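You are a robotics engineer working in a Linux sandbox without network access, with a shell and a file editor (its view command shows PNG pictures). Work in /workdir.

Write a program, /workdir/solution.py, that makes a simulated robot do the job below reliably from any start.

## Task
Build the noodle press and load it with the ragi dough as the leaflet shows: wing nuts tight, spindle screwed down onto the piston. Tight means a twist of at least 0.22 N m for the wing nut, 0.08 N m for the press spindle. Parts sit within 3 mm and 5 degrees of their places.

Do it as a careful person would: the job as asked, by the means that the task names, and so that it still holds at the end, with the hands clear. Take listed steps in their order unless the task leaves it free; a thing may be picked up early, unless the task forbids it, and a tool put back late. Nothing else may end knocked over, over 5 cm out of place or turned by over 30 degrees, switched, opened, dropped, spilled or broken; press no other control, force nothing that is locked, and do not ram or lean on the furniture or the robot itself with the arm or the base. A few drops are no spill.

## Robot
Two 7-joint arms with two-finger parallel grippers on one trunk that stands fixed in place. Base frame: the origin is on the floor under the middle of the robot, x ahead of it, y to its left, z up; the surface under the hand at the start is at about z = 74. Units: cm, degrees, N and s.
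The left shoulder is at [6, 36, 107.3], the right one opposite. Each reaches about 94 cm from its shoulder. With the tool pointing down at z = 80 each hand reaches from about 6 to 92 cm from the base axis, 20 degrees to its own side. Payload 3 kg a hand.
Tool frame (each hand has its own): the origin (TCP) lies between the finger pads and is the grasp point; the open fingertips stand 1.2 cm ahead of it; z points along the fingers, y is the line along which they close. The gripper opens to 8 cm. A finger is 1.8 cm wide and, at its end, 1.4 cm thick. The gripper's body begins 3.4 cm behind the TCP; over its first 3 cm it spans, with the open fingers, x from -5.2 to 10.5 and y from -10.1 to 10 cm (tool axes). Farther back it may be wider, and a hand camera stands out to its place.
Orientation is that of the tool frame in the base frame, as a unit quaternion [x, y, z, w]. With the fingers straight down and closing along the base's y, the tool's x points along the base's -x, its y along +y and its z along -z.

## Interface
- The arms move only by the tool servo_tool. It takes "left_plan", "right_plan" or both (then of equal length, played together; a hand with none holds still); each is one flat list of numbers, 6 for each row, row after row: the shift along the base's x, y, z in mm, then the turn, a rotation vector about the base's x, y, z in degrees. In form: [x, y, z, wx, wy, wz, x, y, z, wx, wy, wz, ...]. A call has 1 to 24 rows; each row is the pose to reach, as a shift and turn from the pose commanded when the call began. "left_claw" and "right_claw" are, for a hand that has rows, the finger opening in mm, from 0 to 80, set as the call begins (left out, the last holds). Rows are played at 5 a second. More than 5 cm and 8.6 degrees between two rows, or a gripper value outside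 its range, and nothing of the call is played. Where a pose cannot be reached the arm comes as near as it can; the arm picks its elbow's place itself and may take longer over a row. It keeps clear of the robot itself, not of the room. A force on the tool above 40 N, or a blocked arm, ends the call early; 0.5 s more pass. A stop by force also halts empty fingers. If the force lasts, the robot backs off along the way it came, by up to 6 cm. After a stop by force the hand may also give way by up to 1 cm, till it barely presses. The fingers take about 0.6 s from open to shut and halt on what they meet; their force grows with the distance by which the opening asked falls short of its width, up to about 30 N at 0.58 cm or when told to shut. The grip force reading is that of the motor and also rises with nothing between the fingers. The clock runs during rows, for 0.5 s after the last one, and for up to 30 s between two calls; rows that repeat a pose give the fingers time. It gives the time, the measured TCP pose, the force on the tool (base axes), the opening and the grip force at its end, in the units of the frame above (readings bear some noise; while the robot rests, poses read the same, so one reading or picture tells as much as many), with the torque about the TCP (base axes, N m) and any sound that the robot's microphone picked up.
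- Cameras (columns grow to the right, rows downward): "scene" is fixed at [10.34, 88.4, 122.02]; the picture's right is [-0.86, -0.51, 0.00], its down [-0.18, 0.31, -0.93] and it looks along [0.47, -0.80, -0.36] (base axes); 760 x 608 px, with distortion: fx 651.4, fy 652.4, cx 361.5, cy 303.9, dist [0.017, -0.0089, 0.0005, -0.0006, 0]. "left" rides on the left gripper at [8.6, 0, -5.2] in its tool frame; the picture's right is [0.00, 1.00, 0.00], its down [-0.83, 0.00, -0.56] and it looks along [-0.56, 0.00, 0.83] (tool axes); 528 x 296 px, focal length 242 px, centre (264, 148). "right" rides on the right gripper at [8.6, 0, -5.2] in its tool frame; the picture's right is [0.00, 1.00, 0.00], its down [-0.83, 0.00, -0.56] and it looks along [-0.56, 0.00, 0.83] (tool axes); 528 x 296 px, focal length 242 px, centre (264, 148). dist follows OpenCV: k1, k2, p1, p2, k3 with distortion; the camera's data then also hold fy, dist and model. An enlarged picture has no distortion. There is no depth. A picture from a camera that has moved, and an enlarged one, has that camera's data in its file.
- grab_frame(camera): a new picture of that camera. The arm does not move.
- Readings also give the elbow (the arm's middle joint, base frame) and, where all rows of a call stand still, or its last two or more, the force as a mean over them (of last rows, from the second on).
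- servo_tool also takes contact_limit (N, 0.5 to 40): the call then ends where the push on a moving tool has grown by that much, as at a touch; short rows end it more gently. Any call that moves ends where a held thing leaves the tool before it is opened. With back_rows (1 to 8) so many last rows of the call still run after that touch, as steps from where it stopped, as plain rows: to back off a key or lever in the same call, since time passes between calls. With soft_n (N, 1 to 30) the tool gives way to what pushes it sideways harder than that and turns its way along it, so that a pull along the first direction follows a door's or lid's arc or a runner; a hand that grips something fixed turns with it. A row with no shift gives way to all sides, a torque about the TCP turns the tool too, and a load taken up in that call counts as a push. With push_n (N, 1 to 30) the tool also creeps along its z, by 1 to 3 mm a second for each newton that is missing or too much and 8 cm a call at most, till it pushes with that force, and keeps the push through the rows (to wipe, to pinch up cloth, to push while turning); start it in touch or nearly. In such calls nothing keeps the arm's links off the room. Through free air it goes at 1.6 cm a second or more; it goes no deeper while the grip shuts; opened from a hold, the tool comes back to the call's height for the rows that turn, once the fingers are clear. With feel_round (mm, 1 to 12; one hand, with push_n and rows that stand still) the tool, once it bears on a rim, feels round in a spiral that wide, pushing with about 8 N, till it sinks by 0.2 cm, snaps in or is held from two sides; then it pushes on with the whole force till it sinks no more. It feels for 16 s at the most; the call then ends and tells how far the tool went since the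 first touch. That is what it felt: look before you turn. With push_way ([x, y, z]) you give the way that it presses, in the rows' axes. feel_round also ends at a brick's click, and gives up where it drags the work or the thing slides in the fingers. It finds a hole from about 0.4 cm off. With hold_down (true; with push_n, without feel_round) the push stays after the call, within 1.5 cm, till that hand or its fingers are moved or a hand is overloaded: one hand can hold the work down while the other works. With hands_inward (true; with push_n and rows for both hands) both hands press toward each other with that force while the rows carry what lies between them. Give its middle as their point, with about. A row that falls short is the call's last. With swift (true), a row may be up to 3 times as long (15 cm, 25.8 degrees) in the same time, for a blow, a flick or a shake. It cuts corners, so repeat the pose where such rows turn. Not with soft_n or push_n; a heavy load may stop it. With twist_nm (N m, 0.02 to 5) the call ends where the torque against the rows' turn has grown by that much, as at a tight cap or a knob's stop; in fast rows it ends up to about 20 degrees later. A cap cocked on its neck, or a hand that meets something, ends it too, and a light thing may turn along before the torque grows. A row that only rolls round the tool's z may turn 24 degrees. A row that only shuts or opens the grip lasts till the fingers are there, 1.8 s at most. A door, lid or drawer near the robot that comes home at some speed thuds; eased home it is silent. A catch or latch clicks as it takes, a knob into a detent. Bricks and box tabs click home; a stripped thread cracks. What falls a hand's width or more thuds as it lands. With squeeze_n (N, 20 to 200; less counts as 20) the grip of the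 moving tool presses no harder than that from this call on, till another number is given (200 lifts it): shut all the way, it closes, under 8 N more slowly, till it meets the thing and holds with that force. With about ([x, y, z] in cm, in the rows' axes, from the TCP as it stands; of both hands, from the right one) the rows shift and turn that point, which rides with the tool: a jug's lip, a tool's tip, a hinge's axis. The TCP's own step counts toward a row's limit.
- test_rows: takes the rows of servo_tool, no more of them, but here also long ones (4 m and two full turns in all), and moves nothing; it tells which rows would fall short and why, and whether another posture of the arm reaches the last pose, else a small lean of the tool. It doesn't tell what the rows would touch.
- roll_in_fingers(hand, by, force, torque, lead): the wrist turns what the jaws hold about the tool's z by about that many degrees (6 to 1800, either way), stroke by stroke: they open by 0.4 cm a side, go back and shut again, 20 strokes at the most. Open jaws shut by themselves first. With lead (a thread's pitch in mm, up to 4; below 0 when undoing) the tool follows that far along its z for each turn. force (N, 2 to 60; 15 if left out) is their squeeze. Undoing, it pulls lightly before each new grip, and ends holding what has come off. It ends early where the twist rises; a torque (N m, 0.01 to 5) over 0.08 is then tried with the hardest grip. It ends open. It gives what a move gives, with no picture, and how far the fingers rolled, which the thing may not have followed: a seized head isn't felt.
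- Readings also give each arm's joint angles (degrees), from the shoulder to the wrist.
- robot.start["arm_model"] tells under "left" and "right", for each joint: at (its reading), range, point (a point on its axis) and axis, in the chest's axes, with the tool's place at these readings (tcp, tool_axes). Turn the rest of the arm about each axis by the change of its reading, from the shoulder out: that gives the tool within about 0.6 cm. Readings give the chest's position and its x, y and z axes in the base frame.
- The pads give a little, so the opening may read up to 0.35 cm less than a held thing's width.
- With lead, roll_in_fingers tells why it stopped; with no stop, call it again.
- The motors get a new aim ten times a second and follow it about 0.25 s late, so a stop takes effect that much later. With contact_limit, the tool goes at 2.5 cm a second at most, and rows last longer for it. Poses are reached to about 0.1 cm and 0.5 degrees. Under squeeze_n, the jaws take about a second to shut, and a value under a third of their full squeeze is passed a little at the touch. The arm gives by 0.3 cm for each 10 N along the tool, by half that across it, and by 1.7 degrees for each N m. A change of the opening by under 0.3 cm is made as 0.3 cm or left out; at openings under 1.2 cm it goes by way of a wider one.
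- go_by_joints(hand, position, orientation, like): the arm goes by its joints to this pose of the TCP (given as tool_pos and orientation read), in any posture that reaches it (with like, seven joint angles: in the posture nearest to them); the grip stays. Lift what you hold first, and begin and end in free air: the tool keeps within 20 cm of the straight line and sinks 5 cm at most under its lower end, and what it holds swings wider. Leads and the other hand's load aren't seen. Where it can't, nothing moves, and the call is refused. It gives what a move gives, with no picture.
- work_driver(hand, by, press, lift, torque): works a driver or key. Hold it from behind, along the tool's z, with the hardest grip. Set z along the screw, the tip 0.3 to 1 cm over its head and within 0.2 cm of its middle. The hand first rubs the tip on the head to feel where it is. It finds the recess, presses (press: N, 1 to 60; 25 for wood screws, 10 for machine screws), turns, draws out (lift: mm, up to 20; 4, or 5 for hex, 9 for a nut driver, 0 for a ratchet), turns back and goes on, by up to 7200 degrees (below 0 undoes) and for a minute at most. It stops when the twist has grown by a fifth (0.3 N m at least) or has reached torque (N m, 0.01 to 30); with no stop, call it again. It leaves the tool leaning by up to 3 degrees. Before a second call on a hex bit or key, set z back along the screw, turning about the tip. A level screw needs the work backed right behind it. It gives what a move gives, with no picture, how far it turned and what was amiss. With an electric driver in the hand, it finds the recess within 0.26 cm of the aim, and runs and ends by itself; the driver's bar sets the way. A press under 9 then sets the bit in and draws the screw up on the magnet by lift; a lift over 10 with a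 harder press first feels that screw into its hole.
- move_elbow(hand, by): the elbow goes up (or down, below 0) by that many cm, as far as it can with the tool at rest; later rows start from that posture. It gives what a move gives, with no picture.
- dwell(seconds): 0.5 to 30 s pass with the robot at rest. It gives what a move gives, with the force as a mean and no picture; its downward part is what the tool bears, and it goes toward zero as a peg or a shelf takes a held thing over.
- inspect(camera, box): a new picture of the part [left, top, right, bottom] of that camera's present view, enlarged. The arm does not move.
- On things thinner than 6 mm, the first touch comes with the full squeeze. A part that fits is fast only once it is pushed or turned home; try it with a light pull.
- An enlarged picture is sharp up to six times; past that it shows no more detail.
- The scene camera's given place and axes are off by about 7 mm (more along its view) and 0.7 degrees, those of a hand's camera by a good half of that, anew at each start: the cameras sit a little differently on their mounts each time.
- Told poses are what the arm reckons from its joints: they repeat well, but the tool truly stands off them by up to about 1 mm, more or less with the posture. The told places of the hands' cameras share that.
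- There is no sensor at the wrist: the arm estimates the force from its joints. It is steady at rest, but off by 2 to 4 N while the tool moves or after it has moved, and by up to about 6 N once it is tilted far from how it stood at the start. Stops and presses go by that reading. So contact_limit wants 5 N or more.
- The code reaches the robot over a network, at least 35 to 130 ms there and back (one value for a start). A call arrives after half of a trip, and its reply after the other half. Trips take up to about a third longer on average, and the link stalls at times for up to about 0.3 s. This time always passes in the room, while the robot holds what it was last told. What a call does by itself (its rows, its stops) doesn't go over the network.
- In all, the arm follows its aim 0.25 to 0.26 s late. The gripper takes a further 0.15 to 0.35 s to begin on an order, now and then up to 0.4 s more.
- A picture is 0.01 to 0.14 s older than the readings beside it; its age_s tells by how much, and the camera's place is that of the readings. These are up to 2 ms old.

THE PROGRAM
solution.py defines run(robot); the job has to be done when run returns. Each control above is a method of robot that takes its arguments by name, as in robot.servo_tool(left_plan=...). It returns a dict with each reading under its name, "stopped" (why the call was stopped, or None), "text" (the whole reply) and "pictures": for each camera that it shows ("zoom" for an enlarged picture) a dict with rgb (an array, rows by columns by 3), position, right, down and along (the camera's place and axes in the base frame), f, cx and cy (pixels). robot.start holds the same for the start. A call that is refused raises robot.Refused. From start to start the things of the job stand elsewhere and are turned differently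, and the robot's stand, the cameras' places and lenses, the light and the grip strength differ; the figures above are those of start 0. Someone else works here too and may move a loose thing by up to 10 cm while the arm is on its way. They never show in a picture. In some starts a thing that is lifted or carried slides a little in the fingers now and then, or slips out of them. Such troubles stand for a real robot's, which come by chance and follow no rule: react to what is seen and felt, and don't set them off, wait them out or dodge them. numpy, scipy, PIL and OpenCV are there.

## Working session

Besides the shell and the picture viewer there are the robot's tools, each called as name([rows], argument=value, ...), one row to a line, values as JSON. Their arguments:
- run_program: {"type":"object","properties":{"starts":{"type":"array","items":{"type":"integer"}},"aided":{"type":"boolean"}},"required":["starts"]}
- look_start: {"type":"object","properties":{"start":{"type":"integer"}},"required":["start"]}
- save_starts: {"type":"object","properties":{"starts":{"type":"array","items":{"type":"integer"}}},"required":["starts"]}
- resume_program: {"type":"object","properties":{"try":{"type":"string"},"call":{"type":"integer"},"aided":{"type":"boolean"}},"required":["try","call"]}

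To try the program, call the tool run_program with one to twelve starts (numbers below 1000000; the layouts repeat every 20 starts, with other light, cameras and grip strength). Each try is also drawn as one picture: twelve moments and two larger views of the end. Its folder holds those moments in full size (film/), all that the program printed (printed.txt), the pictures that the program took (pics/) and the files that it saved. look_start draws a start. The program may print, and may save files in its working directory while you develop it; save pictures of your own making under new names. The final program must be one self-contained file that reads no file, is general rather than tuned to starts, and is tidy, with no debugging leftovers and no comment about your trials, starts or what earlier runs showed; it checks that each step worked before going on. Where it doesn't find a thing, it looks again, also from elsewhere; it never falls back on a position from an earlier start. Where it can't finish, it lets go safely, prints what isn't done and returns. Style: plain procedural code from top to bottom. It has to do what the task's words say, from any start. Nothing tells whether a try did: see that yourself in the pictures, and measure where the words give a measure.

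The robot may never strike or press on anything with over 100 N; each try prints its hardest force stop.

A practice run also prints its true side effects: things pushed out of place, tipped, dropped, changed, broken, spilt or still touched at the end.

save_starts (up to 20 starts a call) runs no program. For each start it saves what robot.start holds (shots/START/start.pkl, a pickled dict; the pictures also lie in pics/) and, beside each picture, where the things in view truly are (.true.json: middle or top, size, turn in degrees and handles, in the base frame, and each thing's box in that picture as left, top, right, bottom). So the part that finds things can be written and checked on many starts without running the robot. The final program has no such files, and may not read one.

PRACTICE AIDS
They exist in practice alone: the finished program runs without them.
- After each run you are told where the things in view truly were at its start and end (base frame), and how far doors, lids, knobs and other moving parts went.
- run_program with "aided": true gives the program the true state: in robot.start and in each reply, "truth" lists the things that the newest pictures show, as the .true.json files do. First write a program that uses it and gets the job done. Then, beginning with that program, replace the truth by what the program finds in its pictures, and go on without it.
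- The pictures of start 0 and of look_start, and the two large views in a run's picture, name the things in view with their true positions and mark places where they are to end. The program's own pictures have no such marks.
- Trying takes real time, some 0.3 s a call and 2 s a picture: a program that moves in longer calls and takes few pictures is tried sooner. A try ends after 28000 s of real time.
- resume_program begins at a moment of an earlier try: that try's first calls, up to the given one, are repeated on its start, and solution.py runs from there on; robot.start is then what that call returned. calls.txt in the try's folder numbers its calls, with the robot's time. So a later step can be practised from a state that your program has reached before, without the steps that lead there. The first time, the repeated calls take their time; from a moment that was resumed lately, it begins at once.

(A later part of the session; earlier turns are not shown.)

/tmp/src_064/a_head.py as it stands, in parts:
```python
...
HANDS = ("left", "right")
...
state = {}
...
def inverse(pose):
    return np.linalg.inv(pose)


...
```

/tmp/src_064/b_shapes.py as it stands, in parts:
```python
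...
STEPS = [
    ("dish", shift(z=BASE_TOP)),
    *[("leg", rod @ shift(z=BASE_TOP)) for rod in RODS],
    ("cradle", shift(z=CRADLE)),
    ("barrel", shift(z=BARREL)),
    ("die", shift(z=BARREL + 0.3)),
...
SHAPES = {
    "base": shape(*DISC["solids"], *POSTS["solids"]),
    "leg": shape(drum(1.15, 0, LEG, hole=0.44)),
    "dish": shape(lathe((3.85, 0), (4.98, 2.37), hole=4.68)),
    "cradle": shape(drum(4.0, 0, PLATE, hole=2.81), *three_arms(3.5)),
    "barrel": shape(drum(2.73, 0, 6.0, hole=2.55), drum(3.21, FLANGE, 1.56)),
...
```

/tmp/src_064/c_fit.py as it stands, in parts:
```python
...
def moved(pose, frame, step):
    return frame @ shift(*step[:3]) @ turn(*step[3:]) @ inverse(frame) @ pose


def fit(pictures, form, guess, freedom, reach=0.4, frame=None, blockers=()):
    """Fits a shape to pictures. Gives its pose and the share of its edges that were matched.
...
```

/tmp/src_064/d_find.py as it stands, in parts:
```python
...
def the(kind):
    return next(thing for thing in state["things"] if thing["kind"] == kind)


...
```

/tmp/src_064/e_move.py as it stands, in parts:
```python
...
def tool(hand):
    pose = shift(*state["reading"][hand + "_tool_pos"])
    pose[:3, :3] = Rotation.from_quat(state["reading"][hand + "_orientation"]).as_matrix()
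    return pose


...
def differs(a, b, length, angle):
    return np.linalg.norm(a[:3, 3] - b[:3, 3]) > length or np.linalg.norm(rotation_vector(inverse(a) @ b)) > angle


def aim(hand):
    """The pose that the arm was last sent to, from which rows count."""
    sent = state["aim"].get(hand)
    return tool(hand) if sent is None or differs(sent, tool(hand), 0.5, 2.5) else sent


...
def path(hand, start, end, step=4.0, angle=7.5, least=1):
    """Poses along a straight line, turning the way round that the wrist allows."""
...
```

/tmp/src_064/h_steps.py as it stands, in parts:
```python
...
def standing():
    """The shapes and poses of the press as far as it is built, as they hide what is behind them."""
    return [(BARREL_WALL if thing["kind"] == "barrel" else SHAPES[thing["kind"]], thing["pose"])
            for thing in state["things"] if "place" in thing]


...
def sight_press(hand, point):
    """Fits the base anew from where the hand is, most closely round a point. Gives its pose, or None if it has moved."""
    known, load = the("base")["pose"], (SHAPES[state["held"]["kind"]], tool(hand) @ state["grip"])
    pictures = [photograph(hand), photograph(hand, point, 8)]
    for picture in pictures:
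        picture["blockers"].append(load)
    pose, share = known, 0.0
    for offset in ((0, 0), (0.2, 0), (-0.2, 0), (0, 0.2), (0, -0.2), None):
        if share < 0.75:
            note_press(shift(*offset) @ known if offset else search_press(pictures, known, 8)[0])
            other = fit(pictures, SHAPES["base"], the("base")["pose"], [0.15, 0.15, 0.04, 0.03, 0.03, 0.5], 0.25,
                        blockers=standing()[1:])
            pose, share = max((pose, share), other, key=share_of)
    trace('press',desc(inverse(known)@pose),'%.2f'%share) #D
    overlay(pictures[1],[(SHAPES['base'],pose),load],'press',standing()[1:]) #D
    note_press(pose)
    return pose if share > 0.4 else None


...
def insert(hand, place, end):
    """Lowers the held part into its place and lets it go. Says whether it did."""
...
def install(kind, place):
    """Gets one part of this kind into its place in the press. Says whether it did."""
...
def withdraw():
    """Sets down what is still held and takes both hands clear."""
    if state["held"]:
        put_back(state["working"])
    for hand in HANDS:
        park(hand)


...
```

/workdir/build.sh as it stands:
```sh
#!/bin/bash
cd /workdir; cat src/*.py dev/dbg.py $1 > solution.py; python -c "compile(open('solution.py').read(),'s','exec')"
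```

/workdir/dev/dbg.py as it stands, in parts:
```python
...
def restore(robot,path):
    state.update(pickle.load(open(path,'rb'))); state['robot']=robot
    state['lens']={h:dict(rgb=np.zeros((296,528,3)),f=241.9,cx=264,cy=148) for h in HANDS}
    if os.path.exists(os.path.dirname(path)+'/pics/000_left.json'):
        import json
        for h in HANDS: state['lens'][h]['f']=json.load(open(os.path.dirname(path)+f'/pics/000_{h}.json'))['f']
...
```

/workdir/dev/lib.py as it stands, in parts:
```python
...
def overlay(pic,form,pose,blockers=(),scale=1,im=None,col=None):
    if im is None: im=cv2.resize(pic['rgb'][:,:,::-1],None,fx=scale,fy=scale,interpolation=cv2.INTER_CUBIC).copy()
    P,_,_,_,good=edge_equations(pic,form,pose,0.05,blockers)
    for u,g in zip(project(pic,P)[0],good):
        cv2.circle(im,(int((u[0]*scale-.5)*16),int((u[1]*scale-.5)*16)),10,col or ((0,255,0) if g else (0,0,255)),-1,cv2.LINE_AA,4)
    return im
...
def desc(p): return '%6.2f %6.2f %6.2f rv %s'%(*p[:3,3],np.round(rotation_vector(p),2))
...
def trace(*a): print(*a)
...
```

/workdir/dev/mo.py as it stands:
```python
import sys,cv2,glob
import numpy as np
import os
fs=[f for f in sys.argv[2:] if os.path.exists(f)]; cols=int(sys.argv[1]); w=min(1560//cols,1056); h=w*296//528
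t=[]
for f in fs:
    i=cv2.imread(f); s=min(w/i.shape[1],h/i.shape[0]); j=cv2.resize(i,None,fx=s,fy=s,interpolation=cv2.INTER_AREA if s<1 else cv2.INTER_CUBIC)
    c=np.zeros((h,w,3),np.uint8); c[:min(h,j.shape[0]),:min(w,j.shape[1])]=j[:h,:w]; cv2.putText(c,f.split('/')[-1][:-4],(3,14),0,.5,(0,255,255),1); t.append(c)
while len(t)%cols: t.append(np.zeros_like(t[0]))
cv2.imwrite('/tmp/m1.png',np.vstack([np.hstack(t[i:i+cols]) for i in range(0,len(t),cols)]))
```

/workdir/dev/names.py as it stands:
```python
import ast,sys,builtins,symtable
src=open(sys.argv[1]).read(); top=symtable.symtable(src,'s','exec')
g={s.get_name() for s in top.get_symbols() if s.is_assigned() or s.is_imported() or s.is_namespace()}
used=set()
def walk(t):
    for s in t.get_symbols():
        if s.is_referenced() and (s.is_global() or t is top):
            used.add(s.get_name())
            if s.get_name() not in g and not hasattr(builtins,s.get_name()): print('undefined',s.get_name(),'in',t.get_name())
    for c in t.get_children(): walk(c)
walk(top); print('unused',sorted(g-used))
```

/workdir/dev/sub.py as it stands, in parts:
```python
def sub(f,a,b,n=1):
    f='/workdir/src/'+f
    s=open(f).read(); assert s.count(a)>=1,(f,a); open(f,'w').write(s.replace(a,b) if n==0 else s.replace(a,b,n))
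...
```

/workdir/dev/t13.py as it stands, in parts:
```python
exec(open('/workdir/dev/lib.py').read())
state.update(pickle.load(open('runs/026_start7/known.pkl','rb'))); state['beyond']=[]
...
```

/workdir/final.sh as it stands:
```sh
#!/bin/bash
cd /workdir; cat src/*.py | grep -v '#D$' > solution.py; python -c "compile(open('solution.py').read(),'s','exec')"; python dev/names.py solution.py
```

```bash
cd /workdir && python dev/mo.py 2 runs/064_start112/o0992_press.jpg runs/064_start112/o0990_held_spindle.jpg runs/064_start110/o0992_press.jpg runs/064_start112/film/11_1706s.png; grep -n " press " runs/064_start112/trace.txt | cut -c1-100; for r in runs/064_*; do echo $r; awk '/===== 16/{f=1} f' $r/trace.txt | grep -E "press|touch|turned|stroke" | awk '{ if ($3=="press") printf "press %s | ", $NF; else { match($0,/F \[[^]]*\]/); printf "%s ", substr($0,RSTART+2,RLENGTH-2)} } END{print ""}' | sed -e 's/\.[0-9]\([],]\)/\1/g'; done
```

```text
31:[121 200] press   0.03  -0.04  -0.03 rv [ 0.01  0.01 -0.04] 0.81
44:[149 239] press  -0.17   0.12  -0.02 rv [-0.01 -0.    0.2 ] 0.85
60:[180 290] press   0.12  -0.07  -0.01 rv [-0.    0.01 -0.24] 0.76
77:[206 324] press   0.04   0.00   0.01 rv [-0.    0.   -0.06] 0.79
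90:[231 358] press  -0.03  -0.02   0.00 rv [-0.   -0.    0.04] 0.83
103:[259 397] press  -0.11   0.10  -0.07 rv [0.   0.01 0.14] 0.79
116:[284 429] press  -0.00   0.01  -0.05 rv [-0.    0.01  0.04] 0.78
142:[329 484] press   0.13  -0.08  -0.00 rv [-0.01  0.01 -0.13] 0.87
160:[358 517] press  -0.02  -0.02   0.01 rv [-0.01  0.01 -0.03] 0.84
174:[383 546] press   0.03   0.02   0.01 rv [-0.   -0.    0.06] 0.80
190:[410 584] press  -0.05  -0.05  -0.02 rv [ 0.    0.   -0.21] 0.79
203:[435 617] press   0.04   0.03   0.01 rv [0.   0.01 0.21] 0.75
217:[462 654] press  -0.00   0.03   0.01 rv [ 0.    0.   -0.18] 0.74
248:[514 730] press  -0.11   0.04  -0.01 rv [-0.   -0.    0.07] 0.90
314:[706 1037] press   0.06  -0.07  -0.03 rv [-0.01 -0.   -0.44] 0.80
376:[870 1305] press   0.11   0.08   0.01 rv [-0.    0.    0.32] 0.88
411:[992 1501] press   0.08  -0.14  -0.01 rv [-0. -0.  0.] 0.81
runs/064_start110
press 0.99 | [-1, -0, 4] [1, -0, 0] [3, 2, 2] [-3, -2, -0] [-4, -0, 1] [-6, -1, 3] [-2, -1, 3] [-4, -1, -0] [-4, -1, -1] [0, -0, -0] 
runs/064_start111
press 0.96 | [0, 2, 1] [-2, -1, 2] [-5, -2, 2] [8, 0, 2] [4, -0, 2] [4, -0, 2] [2, -2, 2] [1, -0, 2] [4, -0, 2] [1, -0, 3] 
runs/064_start112
press 0.81 | [-8, 5, 2] [-9, -5, 1] [-14, 2, 4] [-19, -1, 8] [-20, -0, 8] [-20, -1, 10] [-20, -1, 12] [-19, -1, 7] [-18, -1, 3] [-15, -5, -1] 
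runs/064_start113
press 0.99 | [-3, 0, 8] [-1, 3, 1] [2, 3, 2] [-0, 0, 0] [4, -1, 0] [3, -1, 0] [0, -1, 1] [4, -0, 1] [2, 0, 1] [0, 0, 1] 
runs/064_start114
press 0.89 | [3, -0, 0] [4, 2, -1] [6, -0, -1] [0, 0, 0] [0, -0, 1] [1, 0, 0] [0, -0, 0] [-1, -0, 0] [-0, -0, 0] [0, 1, -0] 
runs/064_start115
press 0.99 | [2, -0, -0] [-1, 6, 2] [4, 1, -1] [-6, 1, 0] [-1, 1, 1] [2, 3, -1] [0, -0, -0] [1, 1, -1] [-0, 2, -0] [1, 0, -1] 
runs/064_start116
press 0.94 | [2, 2, -1] [0, -5, -0] [-6, -1, 1] [12, -0, -1] [5, -4, -1] [0, -6, -0] [0, -2, -1] [1, -3, -0] [0, -1, -0] [1, -0, -1] 
runs/064_start117
press 0.93 | [-0, 3, 0] [-0, 0, 0] [-2, 4, 0] [4, -1, -0] [2, -2, -0] [1, -2, -0] [2, -1, 0] [2, -2, 0] [1, -2, -0] [0, -0, 0] 
runs/064_start118
press 0.96 | [1, -1, 1] [1, -0, -0] [-1, -0, -0] [4, -4, 0] [5, -5, 0] [0, -1, 1] [-1, -3, 0] [2, -5, -0] [2, -3, -0] [-0, -2, -0] 
runs/064_start119
press 0.95 | [-2, 1, 5] [-3, -1, 2] [-4, 1, 4] [0, -1, 2] [-2, -0, 4] [-3, -0, 0] [-4, 0, 2] [-2, 1, 3] [-4, 0, 3] [-1, -3, 1] 
runs/064_start120
press 0.92 | [3, 0, 2] [7, 0, 0] [7, 1, -0] [1, -0, 0] [0, -0, 0] [1, -0, -0] [5, -3, 0] [3, -3, -0] [4, -2, -1] [1, -0, 0] 
runs/064_start125
press 0.95 | [-0, 1, 3] [0, -0, 1] [1, 0, 0] [0, -1, 2] [0, -1, 1] [0, 0, 2] [0, 1, 2] [1, -0, 0] [0, 0, 1] [1, -1, 1] 
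```

View /tmp/m1.png

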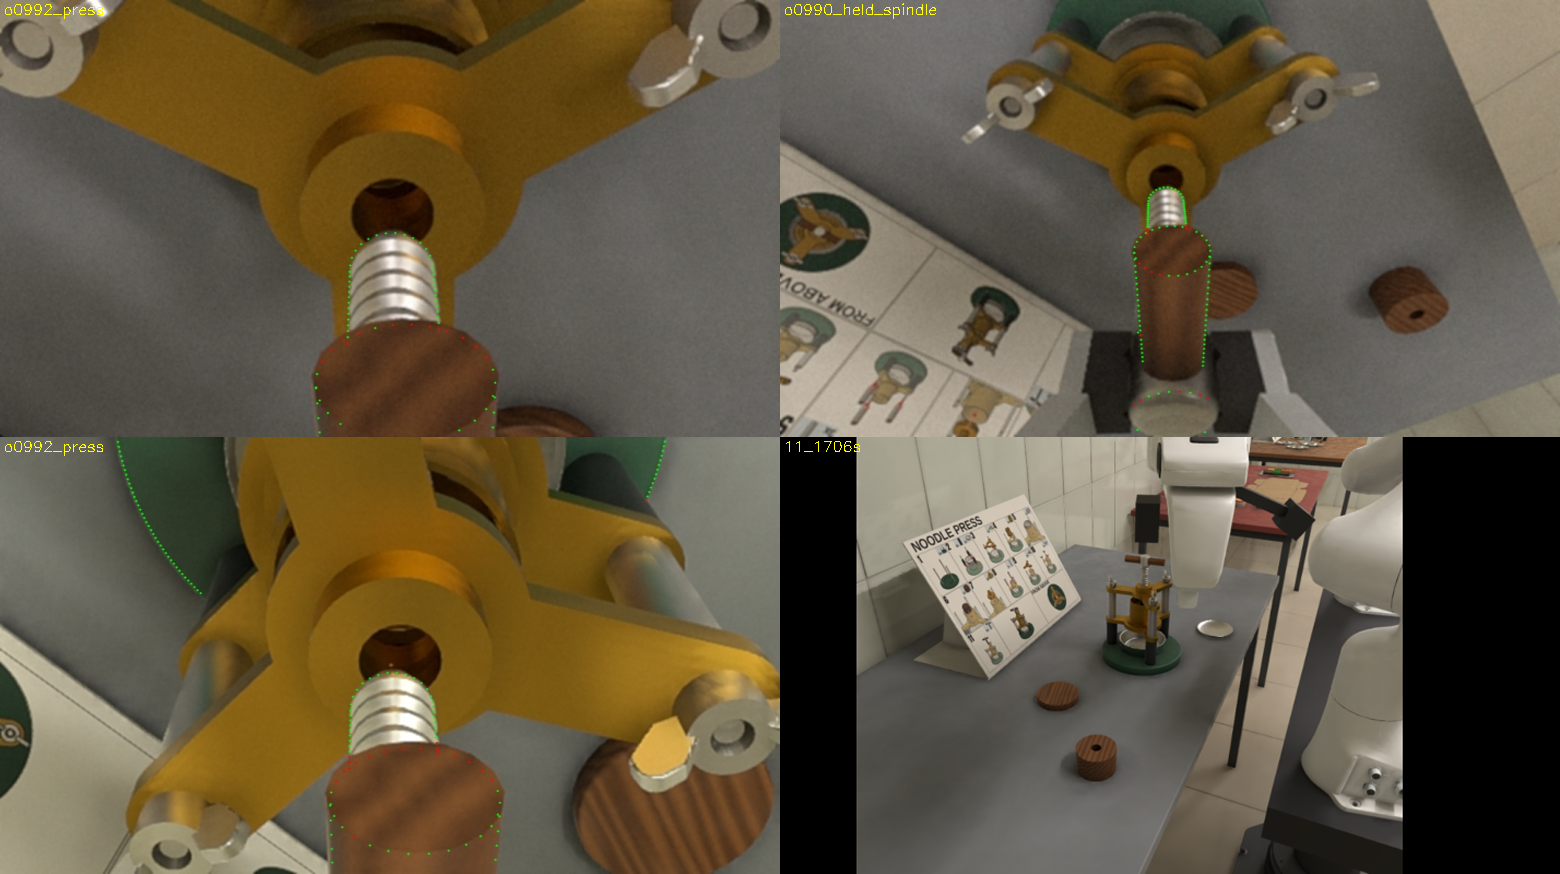

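```bash
cd /workdir && cat runs/0[3-6]*/trace.txt 2>/dev/null | grep -E "^\[[0-9 ]*\]    >|STOP" | sed -E 's/^\[[0-9 ]*\] *//; s/-?[0-9]+(\.[0-9]+)?/N/g; s/(left|right)/H/g' | cut -c1-230 | sort | uniq -c | sort -rn | head -30
```

```text
    732 > servo_tool stops so far: N, the hardest at N N
    595 STOP stopped in row N (H hand): the force on the tool changed by as much as was asked; the commanded p
    421 STOP stopped in row N (H hand): the force on the tool changed by as much as was asked; the commanded 
    163 > servo_tool stops so far: N
    138 > dwell stops so far: N, the hardest at N N
    124 STOP stopped in row N (H hand): the torque grew by the amount asked; the commanded pose is now the mea
    113 STOP stopped in row N (H hand): the torque grew by the amount asked; the commanded pose is now the me
    105 > move_elbow H hand out of reach, approached as far as the arm can: row N
     92 STOP stopped in row N (H hand): the held thing H the tool; the commanded pose is now the measured o
     89 > servo_tool H hand out of reach, approached as far as the arm can: row N (row N: joint N at its end (N is at the shoulder); short by N cm and N degrees)
     63 STOP stopped in row N (H hand): the held thing H the tool; the commanded pose is now the measured 
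     50 STOP stopped in row N (H hand): the force on the tool changed by as much as was asked; the commanded
     45 > test_rows H hand would fall short: row N, N, N (row N: joint N at its end (N is at the shoulder); short by N cm and N degrees; another posture of the arm reaches the last pose)
     33 > servo_tool heard: thud
     30 > servo_tool H hand out of reach, approached as far as the arm can: row N (row N: the arm would meet the other arm; short by N cm and N degrees)
     22 > servo_tool H hand out of reach, approached as far as the arm can: row N (row N: joint N at its end (N is at the shoulder); short by N cm and N degrees) | stops so far: N
     22 > go_by_joints stops so far: N, the hardest at N N
     19 > test_rows H hand would fall short: row N, N, N (row N: joint N, N at its end (N is at the shoulder); short by N cm and N degrees; another posture of the arm reaches the last pose)
     14 > servo_tool H hand out of reach, approached as far as the arm can: row N (row N: joint N, N at its end (N is at the shoulder); short by N cm and N degrees)
     12 > dwell stops so far: N
     11 > test_rows H hand would fall short: row N, N, N (row N: the arm would meet the other arm; short by N cm and N degrees; no clear posture reaches the last pose from here; it does with the tool turned by [
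     11 > servo_tool H hand out of reach, approached as far as the arm can: row N (row N: the arm is stretched; short by N cm and N degrees)
     10 > test_rows H hand would fall short: row N, N, N (row N: the arm would meet the other arm; short by N cm and N degrees; no clear posture reaches the last pose from here; it does with the tool turned by 
      8 > move_elbow H hand out of reach, approached as far as the arm can: row N | stops so far: N
      5 STOP stopped in row N (H hand): the force on the tool passed its limit at N N (the readings are from 
      5 > test_rows H hand would fall short: row N, N, N (row N: the arm would meet the other arm; short by N cm and N degrees; another posture of the arm reaches the last pose)
      4 STOP stopped in row N (H hand): the held thing H the tool; the commanded pose is now the measured
      3 STOP stopped in row N (H hand): the force on the tool passed its limit at N N (the readings are from
      3 > test_rows H hand would fall short: row N, N, N, N (row N: the arm would meet the other arm; short by N cm and N degrees; no clear posture reaches the last pose from here; it does with the tool turned by
      3 > test_rows H hand would fall short: row N, N, N, N (row N: joint N at its end (N is at the shoulder); short by N cm and N degrees; another posture of the arm reaches the last pose)
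```

```bash
cd /workdir && grep -n "def the\b" -A4 src/*.py; grep -n "\"place\"\|place=" src/f_survey.py src/d_find.py src/c_fit.py; python - <<'EOF'
import sys
sys.path.insert(0,'/workdir/dev')
from sub import *
sub('e_move.py','''    """The pose that the arm was last sent to, from which rows count."""
    sent = state["aim"].get(hand)
    return tool(hand) if sent is None or differs(sent, tool(hand), 0.5, 2.5) else sent
''','''    """The pose from which rows count: the one last sent, unless the tool is farther from it than its load explains."""
    sent, load = state["aim"].get(hand), np.linalg.norm(state["reading"][hand + "_ft_force"])
    if sent is not None and differs(sent, tool(hand), 0.5, 2.5): trace('OFFAIM',hand,desc(inverse(sent)@tool(hand)),load) #D
    return tool(hand) if sent is None or differs(sent, tool(hand), 0.5 + 0.03 * load, 2.5 + 0.1 * load) else sent
''')
sub('h_steps.py','''    """Fits the base anew from where the hand is, most closely round a point. Gives its pose, or None if it has moved."""
    known, load = the("base")["pose"], (SHAPES[state["held"]["kind"]], tool(hand) @ state["grip"])
''','''    """Fits the press anew from where the hand is, most closely round a point. Gives its pose, or None if it has moved."""
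    known, load = the("base")["pose"], (SHAPES[state["held"]["kind"]], tool(hand) @ state["grip"])
    guide = the("head plate" if state["held"]["kind"] == "spindle" else "base")
''')
sub('h_steps.py','''            other = fit(pictures, SHAPES["base"], the("base")["pose"], [0.15, 0.15, 0.04, 0.03, 0.03, 0.5], 0.25,
                        blockers=standing()[1:])
            pose, share = max((pose, share), other, key=share_of)
''','''            seen, more = fit(pictures, SHAPES[guide["kind"]], guide["pose"], [0.15, 0.15, 0.04, 0.03, 0.03, 0.5], 0.25,
                             blockers=[item for item in standing() if item[1] is not guide["pose"]])
            pose, share = max((pose, share), (seen @ inverse(guide["place"]), more), key=share_of)
''')
sub('h_steps.py','''overlay(pictures[1],[(SHAPES['base'],pose),load],'press',standing()[1:]) #D''','''overlay(pictures[1],[(SHAPES[guide['kind']],pose@guide['place']),load],'press',[item for item in standing() if item[1] is not guide["pose"]]) #D''')
EOF
cat > dev/x26.py <<'EOF'
def run(robot):
    import glob
    best=None
    for d in glob.glob('/workdir/runs/064_start*/s15.pkl'):
        st=pickle.load(open(d,'rb'))
        e=sum(np.linalg.norm(np.array(st['reading'][h+'_tool_pos'])-robot.start[h+'_tool_pos']) for h in HANDS)
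        if best is None or e<best[0]: best=(e,d)
    restore(robot,best[1]); state['reading']={**state['reading'],**robot.start}
    trace('RESULT',best,install(*STEPS[16]))
    withdraw()
EOF
./build.sh dev/x26.py; grep "saved s15" runs/064_start11[26]/trace.txt
```

```text
src/d_find.py:125:def the(kind):
src/d_find.py-126-    return next(thing for thing in state["things"] if thing["kind"] == kind)
src/d_find.py-127-
src/d_find.py-128-
src/d_find.py-129-def others_than(thing):
src/f_survey.py:76:        state["things"].append({"kind": "base", "pose": base, "place": np.eye(4)})
src/d_find.py:236:            firm = [other for other in others if share < 0.55 or "place" in other or other["kind"] == kind]
runs/064_start112/trace.txt:[972 1478] saved s15 at call 972
runs/064_start116/trace.txt:[956 1393] saved s15 at call 956
```

resume_program(try="064_start112", call=972, aided=true)

```text
start 112: the program ran to its end; ended at 1606 s after 78 calls; force stops 0; side effects: none; picture: runs/065_start112/film.png
truly, at the start (base frame, cm): press base middle [47.0, 16.3, 82.0], turned 80.0 degrees; steel noodle dish middle [38.2, 35.1, 75.2], turned -28.0 degrees; barrel cradle middle [59.0, 39.5, 75.8], turned -58.0 degrees; head plate middle [62.6, 63.0, 75.0], turned 31.0 degrees; press barrel middle [50.2, -21.1, 77.0], turned -83.0 degrees; noodle die middle [70.5, -12.2, 74.6], turned 129.0 degrees; ragi dough middle [37.5, -1.6, 75.9], turned -100.0 degrees; brass piston middle [66.1, 3.6, 75.6], turned -5.0 degrees; black press leg middle [58.6, -4.3, 76.7], turned -44.0 degrees; steel press sleeve middle [46.9, 0.2, 77.1], turned 160.0 degrees; black press leg middle [55.7, 2.7, 76.7], turned 33.0 degrees; steel press sleeve middle [64.3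, 22.6, 77.1], turned -126.0 degrees; black press leg middle [62.9, -15.7, 76.7], turned -63.0 degrees; steel press sleeve middle [69.0, 21.1, 77.1], turned 2.0 degrees; wing nut middle [68.8, 11.3, 74.9], turned -148.0 degrees; wing nut middle [33.1, 24.7, 74.9], turned -143.0 degrees
truly, at the end (base frame, cm): press base middle [47.0, 16.4, 82.0], turned 80.0 degrees; steel noodle dish middle [46.9, 16.3, 77.0], turned -143.0 degrees; barrel cradle middle [48.1, 17.7, 81.7], turned -40.0 degrees; head plate middle [48.0, 17.7, 89.3], turned -40.0 degrees; press barrel middle [47.0, 16.4, 83.9], turned -49.0 degrees; brass piston middle [47.1, 16.3, 86.1], turned 2.0 degrees; black press leg middle [40.3, 17.7, 78.5], turned -34.0 degrees; steel press sleeve middle [51.4, 21.6, 85.2], turned -170.0 degrees; black press leg middle [49.3, 9.9, 78.5], turned 35.0 degrees; steel press sleeve middle [49.3, 10.0, 85.2], turned -123.0 degrees; black press leg middle [51.4, 21.6, 78.5], turned -24.0 degrees; steel press sleeve middle [40.3, 17.6, 85.2], turned -6.0 degrees; wing nut middle [40.3, 17.6, 90.2], turned -14.0 degrees; wing nut middle [49.3, 10.0, 90.2], turned -11.0 degrees; wing nut middle [51.4, 21.6, 90.1], turned -6.0 degrees; press spindle middle [46.9, 16.4, 92.1], turned 50.0 degrees
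```

```bash
cd /workdir; cut -c1-160 runs/065_start112/trace.txt; python dev/mo.py 2 runs/065_start112/o*_press.jpg
```

```text
[979 1485] sight spindle  -0.08  -0.03   0.13 rv [0.01 0.01 0.26] 0.85
[981 1488] sight spindle   0.02   0.01   0.11 rv [ 0.   -0.   -0.26] 0.77
[983 1491] gripped p [42.79 52.09 82.67] rv [  0.     0.12 -41.58] F [-1.7, 0.6, -0.7] Tz 0.17 gap 1.92 25.7
[984 1491] held spindle   0.00   0.07  -0.11 rv [ 0.68 -0.51  0.1 ] 0.81 gap 1.92 no truth
[986 1493] held spindle   0.01   0.06   0.04 rv [ 0.26  0.15 -1.18] 0.88 gap 1.92 no truth
[986 1493] way 14 14 14 14 14 14 10 10 10 10 10 16 16 16 27 27 27 27 27 27 27
[990 1501] held spindle   0.01  -0.01  -0.03 rv [-0.01 -0.06 -0.54] 0.89 gap 1.9 no truth
[992 1501] press  -0.08   0.05  -0.03 rv [-0.  0.  0.] 0.88
[993 1502] err [ 0.02 -0.04  0.4 ] [-0.15 -0.02  0.06]
[994 1505] STOP stopped in row 8 (left hand): the force on the tool changed by as much as was asked; the commanded p
[995 1506] touch -0.22 p [47.02 16.47 97.84] rv [ 0.47  0.94 48.31] F [-3.5, 5.9, 5.5] Tz 0.17 gap 1.92 25.7
[997 1510] turned -0.39 p [47.   16.25 97.67] rv [ -0.12   1.23 -72.09] F [-5.8, -3.3, 1.9] Tz 0.2 gap 1.92 26.0
[998 1514] turned -0.59 p [46.84 16.4  97.47] rv [  1.52  -0.34 168.17] F [-10.0, 0.1, 2.5] Tz 0.09 gap 1.9 25.1
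[999 1516] pull 0.00 p [46.85 16.4  97.47] rv [  1.86  -0.34 167.82] F [-4.6, -1.2, -6.6] Tz 0.09 gap 1.9 25.5
[1006 1527] stroke left 1.72/1.74 j7 -135 p [46.98 16.38 97.26] rv [   0.49    0.16 -161.  ] F [4.2, 2.2, 2.9] Tz 0.11 gap 1.9 26.4
[1012 1538] stroke left 1.47/1.46 j7 -136 p [46.99 16.4  96.98] rv [  -0.      0.16 -160.66] F [-0.4, 1.5, 0.0] Tz 0.13 gap 1.9 25.6
[1018 1548] stroke left 1.22/1.20 j7 -136 p [46.91 16.37 96.72] rv [   0.16    0.16 -160.77] F [-0.3, 0.8, 0.5] Tz 0.22 gap 1.9 25.8
[1024 1558] stroke left 0.97/0.93 j7 -136 p [46.92 16.37 96.45] rv [   0.33    0.33 -160.77] F [-0.4, 1.9, -1.5] Tz 0.16 gap 1.9 25.7
[1030 1570] stroke left 0.72/0.74 j7 -137 p [46.92 16.37 96.26] rv [   0.16    0.49 -161.11] F [-3.5, 0.1, 1.1] Tz 0.23 gap 1.9 25.8
[1036 1582] stroke left 0.47/0.45 j7 -136 p [46.97 16.37 95.97] rv [   0.49    0.16 -160.41] F [-0.6, 2.1, 0.2] Tz 0.09 gap 1.9 26.1
[1042 1594] STOP stopped in row 21 (left hand): the torque grew by the amount asked; the commanded pose is now the me
[1042 1594] stroke left 0.30/0.30 j7 -124 p [46.95 16.37 95.82] rv [   0.62    0.31 -147.95] F [-1.0, -0.4, -0.6] Tz 0.5 gap 1.96 26.6
[1045 1598] tighten [0.52, 0.52, 0.52] idle 0.19 yaw -77
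[1046 1599] tighten open 0.12 true 0.40
[1048 1602] RESULT (np.float64(0.034494897427843625), '/workdir/runs/064_start112/s15.pkl') True
```

View /tmp/m1.png

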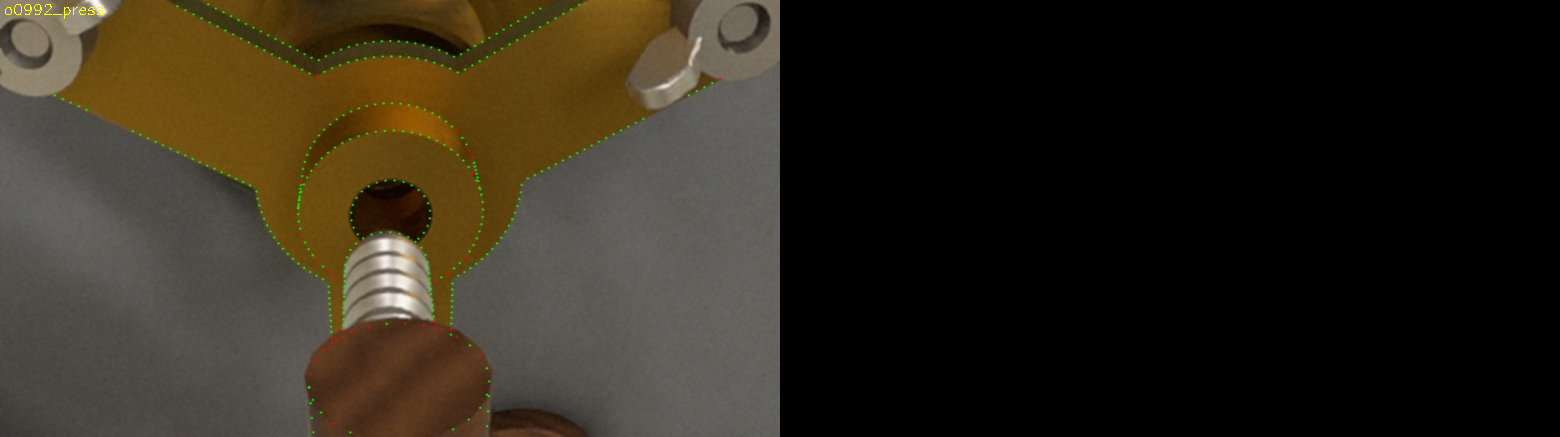

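```bash
cd /workdir && ./final.sh && cp solution.py /tmp/final_3.py && rm -rf /tmp/src_066 && cp -r src /tmp/src_066 && awk 'length>122' solution.py; ./build.sh dev/x0.py
```

```text
unused ['WING', 'filled', 'run']
```

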